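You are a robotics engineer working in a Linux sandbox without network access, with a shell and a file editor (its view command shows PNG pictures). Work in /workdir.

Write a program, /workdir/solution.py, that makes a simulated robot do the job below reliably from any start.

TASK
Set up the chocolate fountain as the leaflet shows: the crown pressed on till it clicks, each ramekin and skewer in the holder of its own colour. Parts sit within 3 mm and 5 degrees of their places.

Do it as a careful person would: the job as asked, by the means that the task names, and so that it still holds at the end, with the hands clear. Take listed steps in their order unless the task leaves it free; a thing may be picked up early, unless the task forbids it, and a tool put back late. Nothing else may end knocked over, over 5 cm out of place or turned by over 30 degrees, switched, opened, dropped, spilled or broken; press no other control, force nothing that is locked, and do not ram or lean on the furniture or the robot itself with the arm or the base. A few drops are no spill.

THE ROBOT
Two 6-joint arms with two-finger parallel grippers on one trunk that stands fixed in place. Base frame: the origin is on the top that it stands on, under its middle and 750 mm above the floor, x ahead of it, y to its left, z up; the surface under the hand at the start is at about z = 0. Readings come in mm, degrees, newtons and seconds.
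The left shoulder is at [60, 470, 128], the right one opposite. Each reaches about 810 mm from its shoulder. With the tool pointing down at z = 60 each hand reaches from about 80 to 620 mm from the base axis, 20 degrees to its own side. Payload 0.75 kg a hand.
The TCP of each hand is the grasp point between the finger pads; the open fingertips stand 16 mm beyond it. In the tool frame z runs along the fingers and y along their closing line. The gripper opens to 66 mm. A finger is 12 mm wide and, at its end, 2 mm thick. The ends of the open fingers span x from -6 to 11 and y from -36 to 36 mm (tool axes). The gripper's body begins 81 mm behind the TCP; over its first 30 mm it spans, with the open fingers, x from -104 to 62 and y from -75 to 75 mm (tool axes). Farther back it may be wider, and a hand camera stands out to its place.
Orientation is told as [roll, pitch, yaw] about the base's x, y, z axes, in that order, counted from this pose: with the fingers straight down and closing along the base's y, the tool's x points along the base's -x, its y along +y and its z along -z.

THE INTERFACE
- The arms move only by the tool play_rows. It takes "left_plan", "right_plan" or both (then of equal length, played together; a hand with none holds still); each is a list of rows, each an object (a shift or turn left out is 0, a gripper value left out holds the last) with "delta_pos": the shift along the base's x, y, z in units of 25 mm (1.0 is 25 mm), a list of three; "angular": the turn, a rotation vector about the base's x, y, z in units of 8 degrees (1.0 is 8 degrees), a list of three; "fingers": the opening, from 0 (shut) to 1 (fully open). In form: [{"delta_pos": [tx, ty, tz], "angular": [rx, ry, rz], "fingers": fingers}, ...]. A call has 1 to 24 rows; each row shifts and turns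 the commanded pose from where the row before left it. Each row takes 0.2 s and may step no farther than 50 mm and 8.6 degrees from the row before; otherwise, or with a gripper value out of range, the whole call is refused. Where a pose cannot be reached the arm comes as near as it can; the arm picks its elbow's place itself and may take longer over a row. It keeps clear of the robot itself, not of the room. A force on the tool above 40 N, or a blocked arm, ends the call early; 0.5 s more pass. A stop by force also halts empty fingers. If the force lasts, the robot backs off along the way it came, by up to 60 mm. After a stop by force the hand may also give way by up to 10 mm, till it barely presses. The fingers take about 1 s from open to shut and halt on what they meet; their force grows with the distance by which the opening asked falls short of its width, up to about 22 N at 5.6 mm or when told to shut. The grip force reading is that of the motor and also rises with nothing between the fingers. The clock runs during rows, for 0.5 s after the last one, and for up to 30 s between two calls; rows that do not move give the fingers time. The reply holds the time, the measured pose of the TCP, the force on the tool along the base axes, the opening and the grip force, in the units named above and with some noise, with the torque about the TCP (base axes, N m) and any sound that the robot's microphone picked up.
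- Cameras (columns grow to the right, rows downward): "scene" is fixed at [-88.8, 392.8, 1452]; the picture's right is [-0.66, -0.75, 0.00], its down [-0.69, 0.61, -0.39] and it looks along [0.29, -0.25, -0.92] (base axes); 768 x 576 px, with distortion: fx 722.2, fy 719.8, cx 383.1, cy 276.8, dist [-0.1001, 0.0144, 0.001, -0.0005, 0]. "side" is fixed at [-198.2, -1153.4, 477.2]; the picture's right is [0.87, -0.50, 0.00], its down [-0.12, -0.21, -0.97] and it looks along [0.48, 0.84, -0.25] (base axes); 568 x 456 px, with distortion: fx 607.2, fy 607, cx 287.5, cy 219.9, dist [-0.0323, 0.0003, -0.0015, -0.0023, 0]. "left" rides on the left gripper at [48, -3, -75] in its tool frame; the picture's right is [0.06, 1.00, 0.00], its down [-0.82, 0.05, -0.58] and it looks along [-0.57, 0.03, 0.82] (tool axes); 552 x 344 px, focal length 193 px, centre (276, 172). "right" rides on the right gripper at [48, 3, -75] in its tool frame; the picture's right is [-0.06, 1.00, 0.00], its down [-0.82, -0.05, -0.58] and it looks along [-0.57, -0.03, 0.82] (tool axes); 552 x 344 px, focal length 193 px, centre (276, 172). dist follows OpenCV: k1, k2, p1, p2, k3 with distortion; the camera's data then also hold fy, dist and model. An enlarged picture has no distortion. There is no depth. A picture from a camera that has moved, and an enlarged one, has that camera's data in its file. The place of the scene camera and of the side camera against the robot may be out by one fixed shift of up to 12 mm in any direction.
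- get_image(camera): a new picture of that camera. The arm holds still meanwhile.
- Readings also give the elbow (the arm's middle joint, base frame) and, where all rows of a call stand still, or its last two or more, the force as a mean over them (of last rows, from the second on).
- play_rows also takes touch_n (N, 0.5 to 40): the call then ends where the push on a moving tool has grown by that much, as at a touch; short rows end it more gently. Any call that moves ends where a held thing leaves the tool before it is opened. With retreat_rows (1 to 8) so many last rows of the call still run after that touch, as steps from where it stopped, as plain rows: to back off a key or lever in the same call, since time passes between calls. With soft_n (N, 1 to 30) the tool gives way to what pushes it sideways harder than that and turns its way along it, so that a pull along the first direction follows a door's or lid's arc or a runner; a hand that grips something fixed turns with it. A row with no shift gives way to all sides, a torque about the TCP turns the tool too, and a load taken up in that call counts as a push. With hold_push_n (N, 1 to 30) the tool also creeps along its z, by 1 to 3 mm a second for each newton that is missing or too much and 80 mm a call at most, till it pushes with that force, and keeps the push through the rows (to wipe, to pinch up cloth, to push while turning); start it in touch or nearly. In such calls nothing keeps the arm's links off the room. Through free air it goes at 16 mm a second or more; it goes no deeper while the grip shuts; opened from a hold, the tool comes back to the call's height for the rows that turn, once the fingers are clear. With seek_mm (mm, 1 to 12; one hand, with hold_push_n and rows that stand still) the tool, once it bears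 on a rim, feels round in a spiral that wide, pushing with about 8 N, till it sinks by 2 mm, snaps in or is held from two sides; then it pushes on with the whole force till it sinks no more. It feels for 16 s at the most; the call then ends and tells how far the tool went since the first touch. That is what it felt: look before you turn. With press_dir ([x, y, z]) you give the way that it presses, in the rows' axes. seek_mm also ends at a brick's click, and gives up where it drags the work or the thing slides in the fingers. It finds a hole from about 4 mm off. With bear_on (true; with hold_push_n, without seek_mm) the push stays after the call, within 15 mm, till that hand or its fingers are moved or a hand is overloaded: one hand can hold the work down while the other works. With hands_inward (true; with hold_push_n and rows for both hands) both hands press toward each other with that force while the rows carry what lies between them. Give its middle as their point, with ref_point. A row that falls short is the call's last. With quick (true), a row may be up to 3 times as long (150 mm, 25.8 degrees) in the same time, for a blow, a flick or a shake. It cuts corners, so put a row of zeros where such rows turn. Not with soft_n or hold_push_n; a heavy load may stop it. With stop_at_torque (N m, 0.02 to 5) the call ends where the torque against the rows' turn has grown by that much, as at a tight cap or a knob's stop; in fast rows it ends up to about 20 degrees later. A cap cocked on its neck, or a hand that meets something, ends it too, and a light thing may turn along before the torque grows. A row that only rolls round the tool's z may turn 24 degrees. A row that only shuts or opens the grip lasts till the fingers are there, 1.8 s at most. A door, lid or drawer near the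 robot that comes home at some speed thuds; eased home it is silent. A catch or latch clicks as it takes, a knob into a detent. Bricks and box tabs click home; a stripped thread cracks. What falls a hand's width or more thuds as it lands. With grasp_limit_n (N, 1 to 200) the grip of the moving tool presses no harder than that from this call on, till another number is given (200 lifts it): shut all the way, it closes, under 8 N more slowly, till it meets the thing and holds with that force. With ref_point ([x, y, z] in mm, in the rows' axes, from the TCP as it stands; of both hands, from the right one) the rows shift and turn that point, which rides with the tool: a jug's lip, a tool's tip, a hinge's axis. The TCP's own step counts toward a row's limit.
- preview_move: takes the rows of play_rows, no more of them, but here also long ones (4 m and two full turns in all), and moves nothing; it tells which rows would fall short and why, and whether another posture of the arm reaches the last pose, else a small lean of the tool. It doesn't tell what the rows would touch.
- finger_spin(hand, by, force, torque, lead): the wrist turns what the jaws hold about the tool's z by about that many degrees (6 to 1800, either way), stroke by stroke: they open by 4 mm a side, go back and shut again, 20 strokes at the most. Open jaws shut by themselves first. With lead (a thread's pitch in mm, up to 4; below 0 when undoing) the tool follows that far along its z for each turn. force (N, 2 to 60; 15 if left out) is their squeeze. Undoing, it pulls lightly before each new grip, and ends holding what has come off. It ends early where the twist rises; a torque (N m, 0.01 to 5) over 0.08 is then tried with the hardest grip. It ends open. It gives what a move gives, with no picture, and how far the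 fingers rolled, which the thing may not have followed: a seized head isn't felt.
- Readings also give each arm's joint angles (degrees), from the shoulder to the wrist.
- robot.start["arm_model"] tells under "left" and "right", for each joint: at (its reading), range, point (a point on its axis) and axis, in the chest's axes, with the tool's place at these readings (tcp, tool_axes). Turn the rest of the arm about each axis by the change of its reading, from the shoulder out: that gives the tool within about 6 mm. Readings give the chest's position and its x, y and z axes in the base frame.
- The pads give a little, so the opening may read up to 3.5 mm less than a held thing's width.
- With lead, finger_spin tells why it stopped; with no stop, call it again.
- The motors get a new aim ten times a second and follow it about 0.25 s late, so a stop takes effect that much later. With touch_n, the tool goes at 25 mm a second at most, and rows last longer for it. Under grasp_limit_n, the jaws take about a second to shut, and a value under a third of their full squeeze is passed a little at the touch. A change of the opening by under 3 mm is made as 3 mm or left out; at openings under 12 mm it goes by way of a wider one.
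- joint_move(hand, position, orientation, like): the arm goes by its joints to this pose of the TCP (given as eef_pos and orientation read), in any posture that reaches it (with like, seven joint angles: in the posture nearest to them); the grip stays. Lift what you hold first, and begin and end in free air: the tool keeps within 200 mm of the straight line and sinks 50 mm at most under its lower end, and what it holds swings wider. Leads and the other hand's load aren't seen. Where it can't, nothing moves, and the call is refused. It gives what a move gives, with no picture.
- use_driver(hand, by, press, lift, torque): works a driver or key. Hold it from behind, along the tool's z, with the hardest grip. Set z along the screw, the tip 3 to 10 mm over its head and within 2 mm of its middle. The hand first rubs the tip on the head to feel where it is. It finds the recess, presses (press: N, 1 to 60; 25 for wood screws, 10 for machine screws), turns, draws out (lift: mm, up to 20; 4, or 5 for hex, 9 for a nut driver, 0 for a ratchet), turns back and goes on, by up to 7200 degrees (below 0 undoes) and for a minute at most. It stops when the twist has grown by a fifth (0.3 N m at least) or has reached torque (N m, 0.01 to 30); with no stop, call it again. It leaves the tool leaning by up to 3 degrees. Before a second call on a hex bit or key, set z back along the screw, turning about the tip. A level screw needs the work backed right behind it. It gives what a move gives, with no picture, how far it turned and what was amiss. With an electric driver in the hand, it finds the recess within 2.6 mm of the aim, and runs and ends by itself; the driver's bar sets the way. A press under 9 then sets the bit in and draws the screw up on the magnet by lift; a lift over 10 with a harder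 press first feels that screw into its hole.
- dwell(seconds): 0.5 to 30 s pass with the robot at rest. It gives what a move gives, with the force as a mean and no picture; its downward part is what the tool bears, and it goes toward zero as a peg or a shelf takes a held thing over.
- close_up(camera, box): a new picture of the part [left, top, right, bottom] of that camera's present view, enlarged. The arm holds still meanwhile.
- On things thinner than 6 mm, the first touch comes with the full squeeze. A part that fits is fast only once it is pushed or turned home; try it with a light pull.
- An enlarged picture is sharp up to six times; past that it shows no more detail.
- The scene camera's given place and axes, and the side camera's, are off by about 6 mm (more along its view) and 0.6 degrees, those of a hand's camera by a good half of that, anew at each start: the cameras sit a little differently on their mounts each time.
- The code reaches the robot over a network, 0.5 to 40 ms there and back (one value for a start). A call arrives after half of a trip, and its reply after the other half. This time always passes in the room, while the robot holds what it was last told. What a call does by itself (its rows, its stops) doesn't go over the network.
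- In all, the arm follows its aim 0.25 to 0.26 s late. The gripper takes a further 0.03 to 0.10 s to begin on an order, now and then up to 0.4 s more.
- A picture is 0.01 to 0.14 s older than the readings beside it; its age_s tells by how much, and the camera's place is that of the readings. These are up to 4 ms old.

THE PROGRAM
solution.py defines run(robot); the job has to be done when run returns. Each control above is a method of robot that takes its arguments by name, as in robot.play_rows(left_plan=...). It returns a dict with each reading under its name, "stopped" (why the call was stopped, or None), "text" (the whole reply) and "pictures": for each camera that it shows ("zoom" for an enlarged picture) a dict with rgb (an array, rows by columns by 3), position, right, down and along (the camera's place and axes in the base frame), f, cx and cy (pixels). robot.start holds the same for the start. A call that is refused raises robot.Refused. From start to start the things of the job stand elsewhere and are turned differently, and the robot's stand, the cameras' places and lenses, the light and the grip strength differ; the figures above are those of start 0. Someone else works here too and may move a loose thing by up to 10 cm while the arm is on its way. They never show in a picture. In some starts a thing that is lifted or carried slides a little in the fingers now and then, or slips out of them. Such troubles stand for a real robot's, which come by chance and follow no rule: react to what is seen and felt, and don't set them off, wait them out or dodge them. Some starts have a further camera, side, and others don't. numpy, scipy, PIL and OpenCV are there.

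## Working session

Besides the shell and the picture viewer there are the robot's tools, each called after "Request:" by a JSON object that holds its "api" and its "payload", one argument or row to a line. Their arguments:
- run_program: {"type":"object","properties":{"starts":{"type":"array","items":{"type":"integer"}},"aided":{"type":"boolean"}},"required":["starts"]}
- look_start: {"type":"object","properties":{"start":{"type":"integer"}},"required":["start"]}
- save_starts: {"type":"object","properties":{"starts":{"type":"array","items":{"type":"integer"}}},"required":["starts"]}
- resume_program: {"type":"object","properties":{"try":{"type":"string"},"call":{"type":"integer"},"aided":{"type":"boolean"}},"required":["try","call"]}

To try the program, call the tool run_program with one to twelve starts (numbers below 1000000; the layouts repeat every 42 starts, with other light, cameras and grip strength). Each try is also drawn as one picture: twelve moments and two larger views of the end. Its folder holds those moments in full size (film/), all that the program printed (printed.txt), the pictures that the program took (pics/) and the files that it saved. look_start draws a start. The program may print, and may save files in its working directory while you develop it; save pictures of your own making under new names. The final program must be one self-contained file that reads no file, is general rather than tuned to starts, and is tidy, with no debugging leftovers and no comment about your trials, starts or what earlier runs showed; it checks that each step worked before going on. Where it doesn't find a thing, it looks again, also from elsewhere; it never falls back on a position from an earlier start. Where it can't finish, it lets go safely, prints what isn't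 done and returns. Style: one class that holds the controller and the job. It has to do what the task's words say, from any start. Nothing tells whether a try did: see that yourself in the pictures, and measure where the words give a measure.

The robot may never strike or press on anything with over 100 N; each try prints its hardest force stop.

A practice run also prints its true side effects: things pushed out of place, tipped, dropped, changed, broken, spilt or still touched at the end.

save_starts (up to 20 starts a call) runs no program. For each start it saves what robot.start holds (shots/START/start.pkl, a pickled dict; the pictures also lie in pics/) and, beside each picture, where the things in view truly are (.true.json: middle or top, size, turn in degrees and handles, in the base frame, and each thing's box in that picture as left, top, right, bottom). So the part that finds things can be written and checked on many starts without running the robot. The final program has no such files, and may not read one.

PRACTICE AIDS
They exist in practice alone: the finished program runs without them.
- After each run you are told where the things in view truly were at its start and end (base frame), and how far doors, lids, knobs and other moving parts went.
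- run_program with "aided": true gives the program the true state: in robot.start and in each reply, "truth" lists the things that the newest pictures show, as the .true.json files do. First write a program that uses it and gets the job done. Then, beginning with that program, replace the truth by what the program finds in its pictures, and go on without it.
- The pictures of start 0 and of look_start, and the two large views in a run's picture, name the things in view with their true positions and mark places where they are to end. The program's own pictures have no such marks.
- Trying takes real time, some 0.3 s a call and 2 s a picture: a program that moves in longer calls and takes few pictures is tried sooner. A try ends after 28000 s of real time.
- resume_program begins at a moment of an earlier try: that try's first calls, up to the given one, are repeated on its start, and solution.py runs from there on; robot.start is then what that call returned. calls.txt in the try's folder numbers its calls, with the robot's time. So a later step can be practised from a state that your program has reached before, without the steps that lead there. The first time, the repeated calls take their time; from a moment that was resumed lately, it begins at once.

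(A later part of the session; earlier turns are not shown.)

```bash
cd /workdir/dev; sed -n 420,860p job.py
```

```text
    world = across @ view.frame[:3, :3].T
    return np.c_[world, np.cross(edges.world - centre, world), (across * edges.points)[:, :2].sum(1)]


def edge_support(view, edges, points, spread):
    """How well each set of moved edge points lies on edges of the picture."""
    direction = np.rint(np.arctan2(edges.normals[:, 1], edges.normals[:, 0]) * 12 / np.pi).astype(np.int32) % 12
    where = (pixels(view, points) + 0.5).astype(np.int32)
    x, y = where[..., 0], where[..., 1]
    width, height = (int(n) for n in view.size)
    found = edge_maps(view, spread).take((direction * height + y) * width + x, mode="clip")
    found *= (x >= 0) & (x < width) & (y >= 0) & (y < height)
    return found @ (edges.weights / edges.weights.sum() / 100).astype(np.float32)


def peaks(places, scores, count, apart):
    """Indices of the best scores whose places lie apart."""
    scores, chosen = scores.copy(), []
    while len(chosen) < count and scores.max(initial=-np.inf) > -np.inf:
        chosen.append(scores.argmax())
        scores[norm(places - places[chosen[-1]]) < apart] = -np.inf
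    return chosen


def coarse_motions(view, edges, centre, doubt):
    """The few motions within the doubt that best lay the edges on those of the picture."""
    rng = np.random.default_rng(0)
    root = np.linalg.cholesky(doubt)
    moves = sensitivity(view, edges, centre)[:, :6] @ root
    power, axes = np.linalg.eigh(moves.T @ moves / len(moves))
    width, root = np.sqrt(np.maximum(power, 1e-9)), root @ axes
    spreads = [s for s in (12, 6, 3, 2) if s <= max(3, width.max() / 1.5)]
    to_camera, arms = inverse(view.frame), (edges.world - centre).astype(np.float32)

    def rate(guesses, spread):
        motions = guesses @ root.T
        rotations = np.swapaxes(to_camera[:3, :3] @ from_vector(motions[:, 3:]), 1, 2).astype(np.float32)
        points = arms @ rotations + apply(to_camera, centre + motions[:, :3]).astype(np.float32)[:, None]
        return edge_support(view, edges, points, spread) - 0.004 * (guesses ** 2).sum(1)

    count = int(np.clip(30 * np.prod(np.maximum(2 * width / spreads[0], 1)), 500, 8000))
    guesses = rng.normal(size=(count, 6)) * np.where(width > spreads[0], 1.1, 0.5)
    guesses[0] = 0
    guesses = guesses[peaks(guesses * width, rate(guesses, spreads[0]), 20, spreads[0])]
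    for spread in spreads:
        for shrink in (1, 0.7, 0.5):
            steps = rng.normal(size=(len(guesses), 36, 6)) * np.minimum(spread * shrink / width, 0.5)
            steps[:, 0] = 0
            scores = rate((guesses[:, None] + steps).reshape(-1, 6), spread).reshape(len(guesses), -1)
            guesses = guesses + steps[np.arange(len(guesses)), scores.argmax(1)]
        guesses = guesses[peaks(guesses * width, scores.max(1), max(4, len(guesses) // 2), spread / 2)]
    return guesses[:3] @ root.T


def crossings(view, edges, reach):
    """Offsets and strengths of the five strongest picture edges across each edge point."""
    where, across = pixels(view, edges.points), edges.normals[:, :2]
    offsets = np.arange(-reach - 1, reach + 1.01, 0.5)
    colours = 0
    for aside in (-2, 0, 2):
        line = (where + aside * across[:, ::-1] * (-1, 1))[:, None] + offsets[:, None] * across[:, None]
        colours = colours + cv2.remap(view.smooth, line.astype(np.float32), None, cv2.INTER_LINEAR,
                                      borderMode=cv2.BORDER_REPLICATE) / 3
    slope = np.sqrt(((colours[:, 2:] - colours[:, :-2]) ** 2).mean(2))
    slope /= view.level[where[:, 1].astype(int), where[:, 0].astype(int), None]
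    before, here, after = slope[:, :-2], slope[:, 1:-1], slope[:, 2:]
    crest = (here > before) & (here >= after)
    offsets = offsets[2:-2] + 0.25 * crest * (before - after) / np.minimum(before - 2 * here + after, -1e-9)
    strengths = crest * here ** 2 / (here ** 2 + view.noise ** 2)
    best = np.argsort(-strengths, 1)[:, :5]
    return np.take_along_axis(offsets, best, 1), np.take_along_axis(strengths, best, 1)


def evidence(edges, hits):
    """The share of edges found, with those across the main direction counting as much as those along it.

    Straight grain or the board's edge can pass for a part seen from its side, but not by this measure.
    """
    normals, weights = edges.normals[:, :2], edges.weights
    across = abs(normals @ np.linalg.eigh(normals.T @ normals)[1][:, -1]) < 0.8
    return float(np.mean([hits[some] @ weights[some] / (weights[some].sum() + 0.5) for some in (across, ~across)]))


def refine(view, bodies, others, centre, prior, motion):
    """Robust least squares on the edges' offsets, from a motion that is nearly right."""
    motion = np.r_[motion, 0.0]
    for widths in ((3, 2), (1.2, 0.8)):
        move = twist(motion, centre)
        edges = visible_edges(view, [(shape, move @ frame) for shape, frame in bodies], others)
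        if len(edges.points) < 12:
            return Record(move=np.eye(4), motion=motion, score=0.0, merit=0.0, evidence=0.0, edges=edges)
        moves = sensitivity(view, edges, centre + motion[:3])
        offsets, strengths = crossings(view, edges, int(2.5 * widths[0] + 2))
        offsets, step = offsets - moves[:, 6:] * motion[6], np.zeros(7)
        for width in np.repeat(widths, 4):
            likely = strengths * np.exp(-0.5 * ((offsets - (moves @ step)[:, None]) / width) ** 2)
            total = likely.sum(1) + 1e-9
            weights = 0.3 * edges.weights * total / (total + 0.25) / width ** 2
            knowledge = moves.T @ (moves * weights[:, None]) + prior
            step = np.linalg.solve(knowledge, moves.T @ (weights * (likely * offsets).sum(1) / total) - prior @ motion)
        motion = np.r_[motion[:3] + step[:3], to_vector(from_vector(step[3:6]) @ from_vector(motion[3:6])),
                       motion[6] + step[6]]
    hits = (strengths * np.exp(-0.5 * (offsets - (moves @ step)[:, None]) ** 2)).max(1)
    score = float(hits @ edges.weights / edges.weights.sum())
    return Record(move=twist(motion, centre), motion=motion, doubt=inverse(knowledge), edges=edges, score=score,
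                  merit=score - 0.003 * motion @ prior @ motion, evidence=min(score, evidence(edges, hits) + 0.05))


def locate(view, bodies, centre, doubt, others=(), lens_doubt=1e-5):
    """The rigid move that lays the bodies on the picture; score is the share of edges found."""
    prior = np.diag(np.r_[np.zeros(6), lens_doubt ** -2])
    prior[:6, :6] = inverse(doubt)
    edges = visible_edges(view, bodies, others, gap=9, most=200)
    starts = coarse_motions(view, edges, centre, doubt) if len(edges.points) >= 10 else [np.zeros(6)]
    return max((refine(view, bodies, others, centre, prior, start) for start in starts), key=lambda fit: fit.merit)


def doubt_of(frame, shift, tilt, spin=0.1):
    """Covariance of a pose: shift in mm along the base's axes, tilt and spin of its axis in degrees."""
    doubt = np.diag(np.r_[np.ones(3) * shift, np.zeros(3)] ** 2)
    doubt[3:, 3:] = frame[:3, :3] @ np.diag(np.radians([tilt, tilt, spin]) ** 2) @ frame[:3, :3].T
    return doubt


def scan(view, shape, frames, half, step, count=3):
    """Slides the shape in each of the poses over a square; gives the best scores and poses for each."""
    ticks = np.arange(-half, half + step / 2, step)
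    grid = np.array([(x, y, 0) for x in ticks for y in ticks], float)
    slides, found = (grid @ view.frame[:3, :3]).astype(np.float32), []
    for frame in frames:
        edges = visible_edges(view, [(shape, frame)], gap=6, most=80 if len(shape) == 1 else 200, cropped=False)
        if len(edges.points) >= 12:
            spread = max(2, round(0.55 * step * view.focal / edges.points[:, 2].mean()))
            scores = edge_support(view, edges, edges.points.astype(np.float32) + slides[:, None], spread)
            found += [(scores[k], shifted(frame, grid[k])) for k in peaks(grid, scores, count, 30)]
    return found


def odd_spots(plans):
    """Oddness and place of spots with rare colours; each plan is a view, a grid 2 mm fine and its free points."""
    counts, sorted_plans, found = np.zeros((48, 48, 48)), [], []
    for view, grid, free in plans:
        where = pixels(view, apply(inverse(view.frame), grid)).astype(np.float32)
        covered = cv2.remap(view.mask, where, None, cv2.INTER_NEAREST, borderValue=1) | ~free
        logs = np.log(cv2.remap(cv2.GaussianBlur(view.rgb, (0, 0), 1.5), where, None, cv2.INTER_LINEAR) + 12.0)
        cells = np.clip(logs @ [[20, 0, 1.3], [-20, 14, 1.3], [0, -14, 1.3]] + (24, 24, 0), 0, 47).astype(int)
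        free = cv2.dilate(covered, np.ones((5, 5))) == 0
        np.add.at(counts, tuple(cells[free].T), 1)
        sorted_plans.append((grid, free, cells))
    shares = gaussian_filter(counts, 0.8) / max(counts.sum(), 1)
    for grid, free, cells in sorted_plans:
        oddness = cv2.GaussianBlur(free / (1 + (shares[tuple(np.moveaxis(cells, -1, 0))] / 0.0008) ** 2), (0, 0), 6)
        summits = (oddness == cv2.dilate(oddness, np.ones((15, 15)))) & (oddness > 0.1)
        found += [(oddness[i, j], grid[i, j]) for i, j in np.argwhere(summits[12:-12, 12:-12]) + 12]
    places, strengths = (np.array([spot[k] for spot in found]) for k in (1, 0))
    return [found[k] for k in peaks(places, strengths, 14, 30)]


def changes(before, after):
    """For each pixel of two views from one place, how surely a thing has come or gone; shadows count little."""
    first, second = (np.log(cv2.GaussianBlur(view.rgb.astype(np.float32), (0, 0), 1) + 20) for view in (before, after))
    step = second - first - np.median(second - first, (0, 1))
    grey = step.mean(2)
    strength = 2 * norm(step - grey[..., None]) + abs(grey - cv2.GaussianBlur(grey, (0, 0), 3)) + 0.2 * abs(grey)
    return np.clip(strength / max(4 * np.median(strength), 0.1) - 0.7, 0, 1) * ((before.mask | after.mask) == 0)


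def changed_share(before, after, points):
    """The share of those points that both views show that lie on changes; 1 if they show hardly any."""
    local = apply(inverse(after.frame), points)
    x, y = pixels(after, local[in_picture(before, local) & in_picture(after, local)]).astype(int).T
    return cv2.dilate(changes(before, after), np.ones((7, 7)))[y, x].mean() if len(x) > 0.3 * len(points) else 1


def cover(view, points):
    """Masks the convex hull of points given in the camera's frame."""
    corners = np.clip(pixels(view, points), -5000, 5000).astype(np.int32)
    cv2.fillConvexPoly(view.mask, cv2.convexHull(corners), 1)


def strip_along(view, frame, heights, reach):
    """The picture along the axis of frame at those heights, and in half mm up to reach on each side of it."""
    local = inverse(view.frame) @ frame
    side = np.cross(local[:3, 2], local[:3, 3])
    across = np.arange(-reach, reach + 0.1, 0.5)[:, None] * side / norm(side)
    where = pixels(view, apply(local, heights[:, None] * UP)[:, None] + across).astype(np.float32)
    return cv2.blur(cv2.remap(view.smooth, where, None, cv2.INTER_LINEAR, borderMode=cv2.BORDER_REPLICATE), (1, 5))


def shaft_shows(view, frame, heights):
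    """How plainly a skewer's shaft shows at each height: by a colour that is no blend of those on its two sides."""
    strip = strip_along(view, frame, heights, 3.5)
    inner, sides = strip[:, 3:-3], np.stack([strip[:, :2], strip[:, -2:]]).mean(2, keepdims=True)
    unlike = norm(inner - np.clip(inner, sides.min(0), sides.max(0)))
    contrast = np.sort(unlike, 1)[:, -3:].mean(1) / (abs(strip).mean((1, 2)) + 25)
    return contrast ** 2 / (contrast ** 2 + 0.04)


def shaft_end(view, frame):
    """At what height the shaft of a skewer at frame is seen to end, and how plainly."""
    heights = np.arange(30, -55, -0.5)
    drops = np.correlate(shaft_shows(view, frame, heights), np.r_[np.full(16, 1 / 16), np.full(12, -1 / 12)])
    return heights[drops.argmax() + 16] + 3, drops.max()


def misses_mouth(view, frame, mouth):
    """Whether a skewer that should enter a tube at that height leaves its dark bore empty, or covers its wall."""
    grey = cv2.blur(strip_along(view, frame, mouth - np.arange(-8, 20, 0.5), 7).mean(2), (3, 3)) + 2
    around = np.minimum.reduce([grey[:-24, 7:-7], grey[24:, 7:-7], grey[12:-12, :-14], grey[12:-12, 14:]])
    bore, wall = (around / grey[12:-12, 7:-7]).max(), shaft_shows(view, frame, mouth - np.arange(16, 28, 0.5)).mean()
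    return bore > 2.5 or wall > 0.62


def colour_at(view, points, bodies):
    """Median chromaticity of those points that are in sight."""
    local = apply(inverse(view.frame), points)
    clear = in_picture(view, local) & ~hidden(bodies, view.frame[:3, 3], points)
    x, y = np.rint(pixels(view, local[clear])).astype(int).T
    rgb = view.rgb[y, x] + 1.0
    return np.median(rgb / rgb.sum(1, keepdims=True), 0) if len(rgb) else np.full(3, 1 / 3)


def likeness(colours, wanted):
    """How well two sets of colours pair off, from 0 to 1, whatever their cast and strength."""
    colours, wanted = colours - colours.mean(0), wanted - wanted.mean(0)
    products, sizes = colours @ wanted.T, (norm(colours.ravel()), norm(wanted.ravel()))
    return products[linear_sum_assignment(-products)].sum() / (sizes[1] * max(sizes[0], 0.7 * sizes[1]))

# ---------------------------------------------------------------- the job

def kind(width, low, depth, lean, lift, rests=(), seat=None, gates=(), leans=range(-90, 91, 5), high=None, near=1):
    """How a kind of part is held, found and fitted.

    width: across the place where it is gripped; low: height on it of the fingers' lowest corner;
    depth: how far the fingertips reach past its axis; lean: the tool's best angle to that axis;
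    lift: how far it is raised to come free; rests: tilts in which it may lie about;
    seat: height of its foot over the base's;
    gates: for each narrow place on the way down, the height over the seat at which it is met,
    the height on the part that meets it, and how nearly it has to be hit;
    leans: the angles that will do; high: what low is for a part that is taken upside down;
    near: how far it is aimed toward the shoulder, since the wrist drives it outward once it catches on a rim.
    """
    return Record(width=width, low=low, depth=depth, lean=lean, lift=lift, rests=rests, seat=seat, gates=gates,
                  rise=gates[0][0] + 22 if gates else 0, leans=leans, high=high, near=near)


ANY_LEAN = range(-150, 151, 5)
KINDS = {
    "ramekin": kind(54, 16, 13, 15, 30, (0, 22, 45, 69, 90), 12, [(6, 0, 1.0)], ANY_LEAN, 33),
    "basin": kind(58, 6, 7, 10, 30, (0, 8), 66, [(18, 0, 0.8), (6, 0, 0.9)]),
    "auger": kind(9, 126, 10, 20, 35, (0, 90), 70, [(14, 0, 0.8)]),
    "tower": kind(42, 59, 13, 45, 30, (0, 87), 70, [(142, 0, 2.0), (124, 0, 0.9), (12, 0, 0.9)]),
    "large tier": kind(49.2, 20.3, 5, 20, 30, (0, 12), 109.2, [(87, 16, 2.5), (52, 16, 1.5), (27, 16, 0.6)]),
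    "medium tier": kind(43.2, 17.3, 5, 20, 30, (0, 13), 140, [(59, 13, 2.5), (47, 13, 1.5), (24, 13, 0.6)]),
    "small tier": kind(37.2, 15.3, 5, 20, 30, (0, 15), 167, [(34, 11, 2.5), (22, 11, 0.6)], near=0),
    "crown": kind(50.6, 10, 9, 20, 30, (0, 25, 46, 68, 88), 191, [(21, 0, 2.5), (9, 0, 0.6)], ANY_LEAN, 24.5),
    "skewer": kind(12, 105, 13, 17, 44, (0, 88), 12, [(30, 0, 1.2)], range(5, 31, 5)),
}
# Grips by which a skewer is passed from hand to hand.
BY_THE_NECK = kind(12, 82, 9, 85, 44, leans=(-90, -85, -80, -75, 75, 80, 85, 90))
BY_THE_END = kind(12, 110, 9, 60, 44)
ORDER = tuple(KINDS)
ON_THE_TOWER = ORDER[4:8]
# Holders on the base: their places, and radius and height of a circle that shows their colour.
HOLDERS = {"ramekin": (RINGS, 25.8, 18.1), "skewer": (TUBES, 6.6, 42.1)}
BOARD_TOP = 12.0
# Corners of the board and the table, from the middle of the skewers' rack; x of the table's edge behind the mast.
BOARD = (np.array([-277.0, -143.0]), np.array([33.0, 702.0]))
TABLE = (np.array([-520.0, -320.0]), np.array([130.0, 870.0]))
NEAR_EDGE = -45
WORKSPACE = [np.array([x, y, BOARD_TOP]) for x in (20, 260, 500) for y in (-440, -200, 40, 280, 500)]
CELL = 127
# Room that the hand leaves to other things: as a rule, and where a part can't be got at otherwise.
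GAPS = (2.5, -1, -4)
# Aims for the tries at a narrow place, in mm away from the shoulder and across.
NUDGES = np.array([(0, 0, 0), (-1, 0, 0), (1.5, 0, 0), (-0.5, 1.5, 0), (-0.5, -1.5, 0), (-2, 0, 0)])
# Shares of a shape's edges that a fit must find: where it is expected, where it is sought, to end a search.
FOUND, LIKELY, CERTAIN = 0.42, 0.5, 0.7
# Views of the base for calibrating: bearing, lean and roll of the tool, aim past its middle, least distance.
LOOKOUTS = [(0, 5, 0, 0, 300), (-35, 20, 0, 0, 300), (-20, 30, 70, 0, 300), (0, 40, 110, 0, 280),
            (0, 25, 30, 0, 280), (15, -10, 0, 0, 280), (40, 20, 0, 0, 300), (20, 30, -70, 0, 300),
            (0, 40, -110, 0, 280), (0, 25, 0, 110, 220), (20, 15, 0, 70, 180), (0, 5, 0, 60, 180)]


def among(thing, things):
    return any(thing is other for other in things)


def missing(parts):
    """One of each kind of the parts whose place isn't known."""
    return {part.kind: part for part in parts if part.frame is None}


def bodies(things):
    return [(SHAPES[thing.kind], thing.frame) for thing in things]


def middle(name, frame):
    return apply(frame, SHAPES[name][0].middle)


def outline(part):
    return apply(part.frame, surface_points(part.kind))


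def seen_end_on(fit):
    """Whether the fitted part points at the camera.  Any round thing can pass for a long part that does."""
    sight = middle(fit.kind, fit.frame) - fit.view.frame[:3, 3]
    return abs(sight @ fit.frame[:3, 2]) > 0.99 * norm(sight)


def telling(fits):
    """The fits that say something about their part, best first."""
    return sorted((fit for fit in fits if fit.kind not in ("auger", "skewer") or not seen_end_on(fit)),
                  key=lambda fit: -fit.evidence)


def colour_of(fit):
    """The colour of a fitted skewer's handle, or of a ramekin's rim, wall or bottom, whichever is on top."""
    if fit.kind == "ramekin":
        radius, height = (25.9, 35.1) if fit.frame[2, 2] > 0.6 else (27.1, 24) if fit.frame[2, 2] > -0.6 else (15, -0.1)
        points = apply(fit.frame, circle(radius, height, 60))
        points = points[np.argsort(points[:, 2])[40:]]
    else:
        points = apply(fit.frame, np.r_[circle(5.6, 126.8, 16), circle(3, 128.1, 16), circle(6.1, 105, 16)])
    return colour_at(fit.view, points, [(SHAPES[fit.kind], fit.frame)])


class FountainJob:
    """The controller of both arms and the job that they do."""

    def __init__(self, robot):
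        self.robot = robot
        self.troubles = (RuntimeError, ValueError, robot.Refused)
        self.reading = robot.start
        self.overview = robot.start["pictures"]["scene"]
        self.scene_fix = np.eye(4)
        self.arms = {side: self.new_arm(side) for side in SHOULDERS}
        self.base = self.rack = None
        self.fixtures, self.parts, self.sightings, self.sockets = [], [], [], []
        self.holder_colours, self.last_glance = {}, None
        self.clicked = False
        self.stance, self.failed_stances, self.least_gap = None, [], GAPS[0]
        self.last_trouble = "it would not stay in place"

    def new_arm(self, side):
        joints, picture = self.read_joints(side), self.robot.start["pictures"][side]
        mount = inverse(self.read_tool(side)) @ camera_pose(picture)
        sunk = np.array([0, 0.7, 0.7, 0, 0, 0])
        return Record(side=side, command=chain(SHOULDERS[side], joints + lag(joints, sunk))[0], way=sunk,
                      bias=np.zeros(6), offsets=np.zeros(6), shoulder=np.array(SHOULDERS[side]),
                      home=np.array(SHOULDERS[side]), picture=picture, told_mount=mount, mount=mount, lens=1.0,
                      opening=FULL_OPENING, part=None, grip=None, hold=None, sighted=False, parked=False)

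    # ------------------------------------------------------------ moving

    def read_tool(self, side):
        rotation = Rotation.from_euler("xyz", self.reading[side + "_orientation"], degrees=True).as_matrix()
        return pose(rotation @ DOWNWARD, self.reading[side + "_eef_pos"])

    def read_joints(self, side, tool=None):
        told = np.radians(self.reading[side + "_joint angles"])[[0, 1, 3, 4, 5, 6]] * JOINT_SIGNS[side]
        joints = solve(SHOULDERS[side], self.read_tool(side) if tool is None else tool, told)
        return joints if abs(joints - told).max() < 2 * DEG else told

    def joints(self, arm):
        return self.read_joints(arm.side) + arm.offsets

    def tool(self, arm):
        return chain(arm.shoulder, self.joints(arm))[0]

    def play(self, arm, targets):
        """Sends the poses as rows.  False if the robot stopped short."""
        rows = []
        for target in targets:
            shift = target[:3, 3] - arm.command[:3, 3]
            rotation = to_vector(target[:3, :3] @ arm.command[:3, :3].T) / DEG
            count = max(1, math.ceil(max(norm(shift) / 49, norm(rotation) / 8.5)))
            rows += [{"delta_pos": (shift / count / 25).tolist(), "angular": (rotation / count / 8).tolist(),
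                      "fingers": 0.0 if arm.part else arm.opening / FULL_OPENING}] * count
            arm.command = target
        for first in range(0, len(rows), 24):
            self.reading = self.robot.play_rows(**{arm.side + "_plan": rows[first:first + 24]})
            if arm.part and arm.part.kind == "crown":
                self.clicked |= any(sound in str(self.reading.get("heard")) for sound in ("snap", "click"))
            if self.reading["stopped"]:
                arm.command, arm.way = self.read_tool(arm.side), np.zeros(6)
                return False
            if any(key.startswith(arm.side + " hand out of reach") for key in self.reading):
                joints = self.read_joints(arm.side)
                arm.command = chain(SHOULDERS[arm.side], joints + arm.bias + lag(joints, arm.way))[0]
                return False
        return True

    def halt(self):
        return RuntimeError("the arm was stopped: " + (self.reading["stopped"] or "it can't reach there"))

    def swing(self, arm, joints):
        """Goes by the joints, which alone takes the wrist through its straight posture."""
        arm.way, arm.parked = np.sign(joints - self.joints(arm)), False
        told = joints - arm.offsets + arm.bias + lag(joints, arm.way)
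        tool = chain(SHOULDERS[arm.side], told)[0]
        self.reading = self.robot.joint_move(
            hand=arm.side, position=tool[:3, 3].tolist(),
            orientation=Rotation.from_matrix(tool[:3, :3] @ DOWNWARD).as_euler("xyz", degrees=True).tolist(),
            like=np.insert(told * JOINT_SIGNS[arm.side] / DEG, 2, 0).tolist())
        arm.command = self.read_tool(arm.side) if self.reading["stopped"] else tool
        if self.reading["stopped"]:
            raise self.halt()

    def follow(self, arm, path, learn=0.5):
        """Moves through the joint angles, leading each joint by its lag, and learns from what is left."""
        passed, moved, commands = self.joints(arm), np.zeros(6, bool), []
        arm.way, arm.parked = 0.6 * arm.way, False
        for joints in path:
            moving = abs(joints - passed) > LEAST_STEP
            arm.way = np.where(moving, np.sign(joints - passed), arm.way)
            passed, moved = np.where(moving, joints, passed), moved | moving
            commands.append(passed - arm.offsets + arm.bias + lag(passed, arm.way))
        through = self.play(arm, chain(SHOULDERS[arm.side], np.array(commands + commands[-1:]))[0])
        if through:
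            arm.bias = np.clip(arm.bias + learn * moved * (passed - self.joints(arm)), -2 * DEG, 2 * DEG)
        return through

    def line(self, arm, goal, step):
        """Joint angles along the straight way of the tool to the goal."""
        start, joints = self.tool(arm), self.joints(arm)
        shift, rotation = goal[:3, 3] - start[:3, 3], to_vector(goal[:3, :3] @ start[:3, :3].T)
        count, path = math.ceil(max(norm(shift) / step, norm(rotation) / (5 * DEG), 1)), []
        for share in np.arange(1, count + 1) / count:
            joints = solve(arm.shoulder, pose(from_vector(share * rotation) @ start[:3, :3],
                                              start[:3, 3] + share * shift), joints)
            path.append(joints)
        if np.isnan(path).any():
            raise RuntimeError("out of reach")
        return path

    def glide(self, arm, goal, step=12, learn=0.5):
        if not self.follow(arm, self.line(arm, goal, step), learn):
            raise self.halt()
```

```bash
cd /workdir/dev; sed -n 860,1290p job.py
```

```text
    def settle(self, arm, goal, point, aside, below, above):
        """Corrects the tool's pose till a point that rides with it is near enough to its aim, or is blocked."""
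        bias, last = arm.bias, np.inf
        for _ in range(6):
            tool = self.tool(arm)
            error = apply(tool, point) - apply(goal, point)
            level = -below <= error[2] <= above
            if level and norm(error[:2]) <= aside and norm(to_vector(tool[:3, :3] @ goal[:3, :3].T)) < DEG:
                return
            if error[2] > max(above + 3, last - 1):
                arm.bias = bias
                return
            last = error[2]
            self.follow(arm, self.line(arm, shifted(goal, UP * (error[2] - 0.3) * level), 4))
            if self.reading["stopped"]:
                raise self.halt()

    def set_fingers(self, arm, opening):
        """Opens or shuts the fingers and tells how far apart they end."""
        self.reading = self.robot.play_rows(**{arm.side + "_plan": [{"fingers": opening / FULL_OPENING}]})
        return self.reading[arm.side + "_opening"]

    # ------------------------------------------------------------ keeping clear

    def spheres(self, arm, joints, opening, load=None):
        """Centres and radii of spheres that cover the hand, its load (a part and its hold) and the arm."""
        tool, (shoulder, elbow, _, wrist) = chain(arm.shoulder, joints)
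        hand = [finger_spheres(round(opening)), GRIPPER]
        if load:
            points = apply(load[1], surface_points(load[0].kind))
            hand.append(np.c_[points, np.zeros(len(points))])
        hand = np.concatenate(hand)
        links = [wrist + share * (elbow - wrist) for share in np.linspace(0, 1, 7)]
        links += [elbow + share * (shoulder - elbow) for share in (0.2, 0.4, 0.6)]
        return (np.concatenate([apply(tool, hand[:, :3]), np.stack(links, -2)], -2),
                np.r_[hand[:, 3], np.full(len(links), LINK_RADIUS)])

    def floor(self, points, margin=0):
        """Height of the board or the table under the points."""
        local = apply(inverse(self.rack), points)[..., :2]
        return BOARD_TOP * ((local > BOARD[0] - margin) & (local < BOARD[1] + margin)).all(-1)

    def room_gap(self, points):
        """Distance from the mast, table, leaflet and wall; before the survey, from all that may stand about."""
        gap = np.minimum(norm(points[:, :2]) - 45, 60)
        if self.rack is None:
            over_base = 140 - norm(points[:, :2] - self.base.frame[:2, 3]) if self.base else -np.inf
            return np.minimum(gap, np.maximum(points[:, 2] - 175, np.minimum(over_base, points[:, 2] - 90)))
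        x, y, z = apply(inverse(self.rack), points).T
        leaflet = np.maximum.reduce([(30 - x + 0.25 * z) * 0.97, z - 330, abs(y - 277) - 260])
        crockery = np.maximum(y - TABLE[0][1] + 20, points[:, 2] - 70)
        board = np.maximum.reduce([BOARD[0][0] - x, x - BOARD[1][0], BOARD[0][1] - y, y - BOARD[1][1],
                                   z - BOARD_TOP + 4])
        return np.minimum.reduce([gap, leaflet, crockery, board, 190 - x, z + 4])

    def clearance(self, arm, joints, opening, load=None, ignore=(), close=()):
        """For each set of joint angles, the least gap to anything.  Near the close parts less will do."""
        centres, radii = self.spheres(arm, joints, opening, load)
        points = centres.reshape(-1, 3)
        gap = self.room_gap(points)
        for thing in self.fixtures + self.parts:
            if thing.frame is not None and not among(thing, ignore) and not (load and thing is load[0]):
                slack = 6 * among(thing, close)
                gap = np.minimum(gap, distance_from(SHAPES[thing.kind], thing.frame, points) + slack)
        other = self.other(arm)
        if not other.parked and not among(other, ignore):
            for centre, radius in zip(*self.spheres(other, self.joints(other), other.opening)):
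                gap = np.minimum(gap, norm(points - centre) - radius)
        gap, hand = gap.reshape(centres.shape[:-1]) - radii, centres[..., :-3, :]
        pedestal = norm(hand - (*arm.shoulder[:2], 57)) - 121 - radii[:-3]
        return np.minimum(gap.min(-1), pedestal.min(-1))

    def other(self, arm):
        return next(other for other in self.arms.values() if other is not arm)

    def waypoints(self, arm, start, goal):
        """Postures to pass through: raised above both ends, and scattered between them."""
        rng, found = np.random.default_rng(0), []
        for joints in (start, goal):
            tool, inward = chain(arm.shoulder, joints)[0], -polar(1, joints[0] / DEG)
            offsets = [up * UP + back * inward for up, back in
                       ((40, 0), (30, 60), (100, 0), (100, 90), (170, 40), (170, 160), (260, 120), (260, 260))]
            offsets += [30 * UP - back * tool[:3, 2] for back in (40, 100)]
            found.append(solve(arm.shoulder, shifted(tool, np.array(offsets)), joints))
        found.append(start + rng.random((90, 1)) * (goal - start)
                     + rng.normal((0, -15, -10, 0, 0, 0), (20, 20, 25, 15, 20, 15), (90, 6)) * DEG)
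        found = np.concatenate(found)
        bent = (found[:, 2] > ELBOW_STRAIGHT + 15 * DEG) & (abs(found[:, 4]) > 12 * DEG)
        return found[bent & ((found > LOWEST + 4 * DEG) & (found < HIGHEST - 4 * DEG)).all(1)]

    def route(self, arm, start, goal):
        """Joint angles along the shortest clear way over the waypoints."""
        load = (arm.part, arm.hold) if arm.part else None
        opening = max(arm.opening, self.reading[arm.side + "_opening"])
        ends = self.clearance(arm, np.array([start, goal]), opening, load)

        def is_clear(path):
            need = np.minimum(ends[0] + 0.15 * span(start, path), ends[1] + 0.15 * span(goal, path)) - 3
            return self.clearance(arm, path, opening, load) >= np.minimum(need, 18)

        stops = self.waypoints(arm, start, goal)
        stops = np.concatenate([[start, goal], stops[is_clear(stops)]])
        lengths, legs = span(stops[:, None], stops) + 30, {}
        for _ in range(600):
            total, before = dijkstra(lengths, indices=1, return_predecessors=True)
            if total[0] == np.inf:
                break
            way = [0]
            while way[-1] != 1:
                way.append(before[way[-1]])
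            for a, b in zip(way, way[1:]):
                if (a, b) not in legs:
                    leg = np.linspace(stops[a], stops[b], math.ceil(lengths[a, b] / 11) + 1)[1:]
                    if not is_clear(leg).all():
                        lengths[a, b] = lengths[b, a] = np.inf
                        break
                    legs[a, b] = leg[::-3][::-1]
            else:
                return np.concatenate([legs[pair] for pair in zip(way, way[1:])])
        raise RuntimeError("no clear way")

    def travel(self, arm, goal):
        """Takes the arm through free air to the goal's joint angles."""
        arm.shoulder = arm.home
        for _ in range(2):
            path = self.route(arm, self.joints(arm), goal)
            if len(path) > 1:
                path = np.insert(path, -1, (path[-2] + 2 * goal) / 3, 0)
            path = path[(abs(path[:, 4]) > 8 * DEG) | (np.arange(len(path)) == len(path) - 1)]
            for leg in np.split(path, np.flatnonzero(np.diff(np.sign(path[:, 4]))) + 1):
                if self.joints(arm)[4] * np.sign(leg[0, 4]) < 6 * DEG:
                    self.swing(arm, leg[0])
                if not self.follow(arm, leg):
                    raise self.halt()
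            if abs(self.joints(arm) - goal).max() < 8 * DEG:
                return
        raise RuntimeError("the arm did not arrive")

    def approach(self, arm, tool, offset):
        """Travels to a pose that lies off the tool's final one, in the posture of that."""
        self.travel(arm, solve(arm.shoulder, shifted(tool, offset), solve(arm.shoulder, tool)))

    def park(self, arm):
        """Folds the arm away to its own side, out of the scene camera's view."""
        if not arm.parked:
            self.travel(arm, np.radians([np.sign(arm.shoulder[1]) * 50, -15, 85, 0, 100, 0]))
            arm.parked = True

    def park_both(self):
        for arm in self.arms.values():
            self.park(arm)

    # ------------------------------------------------------------ looking

    def take_view(self, camera, points, margin):
        """A view from the scene or a hand camera, enlarged to the points and a margin round them."""
        arm = self.arms.get(camera)
        whole = arm.picture if arm else self.overview
        size = np.array(whole["rgb"].shape[1::-1])
        frame = self.tool(arm) @ arm.mount if arm else self.scene_fix @ camera_pose(whole)
        local = apply(inverse(frame), np.reshape(points, (-1, 3)))
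        depth = np.maximum(local[:, 2:], 30)
        flat = local[:, :2] / depth
        if whole.get("dist") is not None:
            flat = flat * (1 + whole["dist"][0] * (flat ** 2).sum(1, keepdims=True))
        low, high = (np.clip((whole["cx"], whole["cy"]) + whole["f"] * corner, 0, size)
                     for corner in ((flat - margin / depth).min(0), (flat + margin / depth).max(0)))
        reach = np.clip(((high - low) / size).max(), 1 / 6, 1) * size / 2
        centre = np.clip((low + high) / 2, reach, size - reach)
        box = np.clip(np.r_[centre - reach, centre + reach], 0, np.r_[size, size])
        picture = self.robot.close_up(camera=camera, box=box.tolist())["pictures"]["zoom"]
        if arm:
            told = self.read_joints(camera, camera_pose(picture) @ inverse(arm.told_mount))
            view = make_view(picture, chain(arm.shoulder, told + arm.offsets)[0] @ arm.mount, arm.lens)
            view.told = told
            self.mask_fingers(arm, view)
        else:
            view = make_view(picture, self.scene_fix @ camera_pose(picture))
            self.mask_arms(view)
        view.camera = camera
        return view

    def mask_fingers(self, arm, view):
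        inner = self.reading[arm.side + "_opening"] / 2
        for side in (-1, 1):
            sections = [[(x, side * y, z + 1) for x in (low - 1, high + 1) for y in (inner - 0.3, inner + thick + 3)]
                        for z, low, high, thick in FINGER[:-1]]
            for first, second in zip(sections, sections[1:]):
                cover(view, apply(inverse(arm.mount), first + second))

    def mask_arms(self, view):
        for arm in self.arms.values():
            centres, radii = self.spheres(arm, self.joints(arm), arm.opening)
            local = apply(inverse(view.frame), centres)
            radii = radii + np.where(radii < LINK_RADIUS, 8, 32)
            for (x, y), radius in zip(pixels(view, local), radii * view.focal / local[:, 2]):
                cv2.circle(view.mask, (int(x), int(y)), int(radius), 1, -1)

    def others(self, things):
        return bodies(other for other in self.fixtures + self.parts
                      if other.frame is not None and not among(other, things))

    def fit_part(self, view, part, frame, shift, tilt):
        """Fits a part that lies within about shift mm and tilt degrees of frame; the fit holds its pose."""
        fits, threaded = [], part.kind == "auger"
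        pivot = next((apply(self.tool(arm), PADS) for arm in self.arms.values() if arm.part is part),
                     middle(part.kind, frame))
        for spin in np.arange(6 if threaded else 1) * np.pi / 3:
            guess = frame @ pose(turn(2, spin))
            fits.append(locate(view, [(SHAPES[part.kind], guess)], pivot,
                               doubt_of(guess, shift, tilt, 25 if threaded else 0.1), self.others([part])))
            fits[-1].frame, fits[-1].view, fits[-1].kind = fits[-1].move @ guess, view, part.kind
        return max(fits, key=lambda fit: fit.merit)

    def look_at(self, camera, part, shift, tilt, view=None, least=FOUND):
        """Finds a part again near where it should be.  False if it doesn't show there."""
        view = view or self.take_view(camera, outline(part), 10 + 3 * shift)
        fit = self.fit_part(view, part, part.frame, shift, tilt)
        if fit.score < least + 0.15:
            wider = self.fit_part(view, part, part.frame, 2.5 * shift, 3 * tilt)
            fit = wider if wider.score > fit.score + 0.12 else fit
        if fit.score >= least:
            part.frame, part.trust = fit.frame, max(part.trust, fit.evidence)
        return fit.score >= least

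    def check_grip(self, arm):
        if abs(self.reading[arm.side + "_opening"] - arm.opening) > 4:
            raise RuntimeError("the " + arm.part.kind + " has slipped")

    def look_in_hand(self, arm, view=None):
        """Measures how the part really sits between the fingers, in which it may have slid or swung."""
        self.check_grip(arm)
        part = arm.part
        part.frame = self.tool(arm) @ arm.hold
        view = view or self.take_view(arm.side, outline(part), 20)
        tool = view.frame @ inverse(arm.mount)
        fit = self.fit_part(view, part, tool @ arm.hold, *((0.3, 0.3) if arm.sighted else (1.2, 2.5)))
        if fit.score < FOUND and arm.sighted:
            arm.sighted = False
            raise RuntimeError("the skewer has moved in the fingers")
        if fit.score < (FOUND if part.kind == "skewer" else 0.58):
            slides, swings = ((8, 20), range(-60, 61, 15)) if fit.score < FOUND + 0.05 else ((8,), (0,))
            guesses = [shifted(tool @ arm.hold, -slide * UP)
                       for slide in ((8, 20, 32, 44) if part.kind == "tower" else slides)]
            guesses += [tool @ twist(np.r_[0, 0, 0, 0, swing * DEG, 0], PADS) @ arm.hold for swing in swings]
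            rivals = telling(self.fit_part(view, part, frame, 4, 6) for frame in guesses)
            fit = max([fit] + rivals, key=lambda rival: rival.score + 0.08 * (rival is fit))
        if fit.score < (0.36 if part.kind == "auger" else FOUND):
            raise RuntimeError("the " + part.kind + " doesn't show in the hand")
        part.frame, arm.hold = fit.frame, inverse(tool) @ fit.frame

    def view_shaft(self, arm, height):
        """A view of the held skewer and its pose; None where another part may hide its shaft at that height."""
        frame = self.tool(arm) @ arm.hold
        view = self.take_view(arm.side, apply(frame, [-70 * UP, 128 * UP]), 12)
        around = apply(frame, np.concatenate([circle(5, height + z, 6) for z in (-5, 10)]))
        if not hidden(bodies(part for part in self.parts if part.placed), view.frame[:3, 3], around).any():
            return view, view.frame @ inverse(arm.mount) @ arm.hold

    def sight_tip(self, arm):
        """Corrects a held skewer's tilt, which its outline hardly tells, by where views agree that its tip is."""
        self.look_in_hand(arm)
        over, votes = self.over_seat(arm, KINDS["skewer"].rise - 2), []
        inward = over[:3, 1] * np.sign(over[:3, 1] @ (self.base.frame - self.seat(arm.part))[:3, 3])
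        for aside in (13, 20, -22, 16, -13, 10):
            self.glide(arm, shifted(over, aside * inward))
            seen = self.view_shaft(arm, 0)
            votes.append(shaft_end(*seen) if seen else (0, 0))
            ends, weights = np.transpose(votes)
            agree = abs(ends - ends[:, None]) < 3.5
            support = np.where(agree, 1, -0.5) @ weights
            if support.max() > 1.15:
                end, eye = np.average(ends, weights=weights * agree[support.argmax()]), arm.mount[:3, 3]
                tip, ray = apply(arm.hold, [0 * UP, end * UP]) - eye
                lever = tip + eye - PADS
                swing = np.cross(lever, ray * norm(tip) / norm(ray) - tip) / (lever @ tip / norm(tip)) ** 2
                arm.hold, arm.sighted = twist(np.r_[0, 0, 0, swing], PADS) @ arm.hold, True
                return
        raise RuntimeError("the skewer's tip doesn't show")

    def check_entered(self, arm):
        """Makes sure that a lowered skewer's shaft goes into its holder's mouth, and not past it."""
        mouth = KINDS["skewer"].gates[0][0] - self.height(arm)
        seen = self.view_shaft(arm, mouth)
        if seen and misses_mouth(*seen, mouth):
            raise RuntimeError("the skewer has missed its holder")

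    def lookout(self, arm, target, aside=0, lean=0, roll=0, beyond=0, nearest=320):
        """Joint angles from which the hand camera looks at the target or beyond it, or None."""
        bearing = math.atan2(*(target - arm.shoulder)[1::-1]) / DEG + aside
        rotation = turn(2, bearing * DEG) @ turn(1, -lean * DEG) @ DOWNWARD @ turn(2, roll * DEG)
        camera, distances = pose(rotation) @ arm.mount, np.arange(nearest, nearest + 130, 15)[:, None]
        tools = pose(rotation, target + polar(beyond, bearing) - camera[:3, 3] - distances * camera[:3, 2])
        return next((joints for joints in solve(arm.shoulder, tools)
                     if strain(joints) < 6 and self.clearance(arm, joints, FULL_OPENING) > 19), None)

    def looks(self, places, margin):
        """Lists of places with a view of each: first from the scene camera, then from a hand above them."""
        square = np.array([(x, y, z) for x in (-CELL, CELL) for y in (-CELL, CELL) for z in (0, 60)])
        self.park_both()
        yield [(place, self.take_view("scene", place + square, margin)) for place in places]
        for arm in self.arms.values():
            for place in places:
                joints = self.lookout(arm, place, lean=-15) if place[1] * np.sign(arm.shoulder[1]) > -150 else None
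                if joints is not None and self.attempt(self.travel, arm, joints):
                    yield [(place, self.take_view(arm.side, place + square, margin))]
            self.park(arm)

    # ------------------------------------------------------------ calibrating

    def find_base(self):
        for tiles in self.looks([np.array([350, y, BOARD_TOP]) for y in (-110, 130)], 130):
            rough = [(score, frame, view) for place, view in tiles for score, frame in scan(
                view, SHAPES["base"], pose(turn(2, np.arange(0, 360, 8) * DEG), place), CELL, 6)]
            rough.sort(key=lambda found: -found[0])
            if rough:
                view = self.take_view(rough[0][2].camera, rough[0][1][:3, 3], 180)
                fits = [(locate(view, [(SHAPES["base"], frame)], frame[:3, 3], doubt_of(frame, 7, 0.7, 4)), frame)
                        for _, frame, _ in rough[:4]]
                fit, frame = max(fits, key=lambda pair: pair[0].score)
                if fit.score >= FOUND:
                    return fit.move @ frame
        raise RuntimeError("the base doesn't show")

    def calibrate(self):
        """Finds each arm's joint offsets and camera mount, and the base's true place, from views of it."""
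        rough = self.base.frame
        for arm in self.arms.values():
            self.park(self.other(arm))
            for stance in LOOKOUTS:
                joints = self.lookout(arm, self.base.frame[:3, 3] + 40 * UP, *stance)
                if joints is None:
                    continue
                self.travel(arm, joints)
                view = self.take_view(arm.side, apply(self.base.frame, circle(140, 20, 12)), 15)
                known = len(self.seen_by(arm)) > 2
                doubt = np.diag([4 if known else 6] * 3 + [(1 if known else 3) * DEG] * 3) ** 2
                fit = locate(view, bodies([self.base]), view.frame[:3, 3], doubt, lens_doubt=0.01)
                if fit.score >= FOUND:
                    loose = fit.doubt + np.diag([0.4] * 3 + [0.1 * DEG] * 3 + [0.001]) ** 2
                    self.sightings.append(Record(
                        side=arm.side, told=view.told, lens=arm.lens * (1 + fit.motion[6]),
                        camera=inverse(fit.move @ self.base.frame) @ view.frame,
                        weight=inverse(np.linalg.cholesky(loose))))
                    self.adjust(rough)
            if len(self.seen_by(arm)) < 3:
                raise RuntimeError("the " + arm.side + " hand's camera doesn't see the base")

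    def seen_by(self, arm):
        return [seen for seen in self.sightings if seen.side == arm.side]

    def adjust(self, rough):
        """Sets the base's place and the arms' errors to what best explains all sightings."""
        spread = np.r_[10, 10, DEG, np.tile(np.r_[np.radians([1, 1.5, 1.5, 2, 2, 3]), [2] * 3, [4] * 3,
                                                  [0.4 * DEG] * 3, 0.008], 2)]

        def errors(values):
            out, values = [values], values * spread
            self.base.frame = pose(turn(2, math.atan2(rough[1, 0], rough[0, 0]) + values[2]),
                                   np.r_[rough[:2, 3] + values[:2], BOARD_TOP])
            for arm, own in zip(self.arms.values(), values[3:].reshape(2, -1)):
                arm.shoulder = arm.home = SHOULDERS[arm.side] + own[6:9]
                arm.offsets, arm.lens = own[:6], 1 + own[15]
                arm.mount = arm.told_mount @ twist(own[9:15], np.zeros(3))
                mine = self.seen_by(arm)
                if mine:
                    model = chain(arm.shoulder, np.array([seen.told for seen in mine]) + arm.offsets)[0] @ arm.mount
                    real = self.base.frame @ np.array([seen.camera for seen in mine])
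                    off = np.c_[model[:, :3, 3] - real[:, :3, 3],
                                to_vector(model[:, :3, :3] @ np.swapaxes(real[:, :3, :3], 1, 2)),
                                [seen.lens - arm.lens for seen in mine]]
                    out += [seen.weight @ row for seen, row in zip(mine, off)]
            return np.concatenate(out)

        errors(least_squares(errors, np.zeros(len(spread)), loss="soft_l1", f_scale=2, max_nfev=12).x)

    def register_scene(self):
        """Corrects the scene camera's pose so that it shows the base where the hands found it."""
        self.park_both()
        centre = self.base.frame[:3, 3]
        view = self.take_view("scene", centre, 170)
        lever = np.eye(6)
        lever[:3, 3:] = np.cross(np.eye(3), centre - view.frame[:3, 3]).T
        fit = locate(view, bodies([self.base]), centre, lever @ np.diag([7.0] * 3 + [0.5 * DEG] * 3) ** 2 @ lever.T)
        if fit.score < FOUND:
            raise RuntimeError("the base is not where the hands saw it")
        self.scene_fix = inverse(fit.move) @ self.scene_fix
        for name, (places, radius, height) in HOLDERS.items():
            self.holder_colours[name] = np.array([
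                colour_at(view, apply(fit.move @ self.base.frame, at + circle(radius, height, 40)),
                          [(SHAPES["base"], fit.move @ self.base.frame)]) for at in places])

    # ------------------------------------------------------------ finding the parts

    @staticmethod
    def resting_poses(name, tilt, place):
        """Poses of a part that lies so tilted at a place, facing every way."""
        item = SHAPES[name][0]
        count = max(1, round(2 * np.pi * math.sin(tilt * DEG) * item.radius / 10))
        rotations = turn(2, np.arange(count) * 2 * np.pi / count) @ turn(1, tilt * DEG)
        height = -(surface_points(name) @ rotations[0, 2]).min()
        return pose(rotations, place - rotations @ item.middle * (1, 1, 0) + height * UP)

    def height_over(self, points, part):
        """How far the points are from the board, the table and all that is known there but the part."""
        gap = points[:, 2] - self.floor(points, -8)
        for shape, frame in self.others([part]):
            gap = np.minimum(gap, distance_from(shape, frame, points))
        return gap

    def rested(self, part, frame, view):
        """The pose slid along the line of sight, which tells distance poorly, to where the part bears."""
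        ray = middle(part.kind, frame) - view.frame[:3, 3]
        if frame[2, 2] > 0.98 and part.kind in ("auger", "skewer"):
            drop = 2 * BOARD_TOP - frame[2, 3]
            return shifted(frame, ray / ray[2] * drop) if abs(drop) < 25 else frame
        slides = np.arange(-60, 61)[:, None] * ray / norm(ray)
        points = (apply(frame, surface_points(part.kind)) + slides[:, None]).reshape(-1, 3)
        bears = self.height_over(points, part).reshape(len(slides), -1).min(1) < 0.5
        return shifted(frame, min(slides[1:][bears[1:] & ~bears[:-1]], key=norm, default=0 * UP))

    def on_table(self, points):
        """Whether the points are over the table, and not over the robot's feet or behind the leaflet."""
        local = apply(inverse(self.rack), points)[:, :2]
        feet = np.min([norm(points[:, :2] - shoulder[:2]) for shoulder in SHOULDERS.values()], 0)
        return (((local > TABLE[0]) & (local < TABLE[1])).all(1) & (feet > 118) & (points[:, 0] > NEAR_EDGE)
                & (self.room_gap(points * (1, 1, 0) + 30 * UP) > 0))

    def is_free(self, part, frame):
        """Whether the part could lie there without being inside something else."""
```

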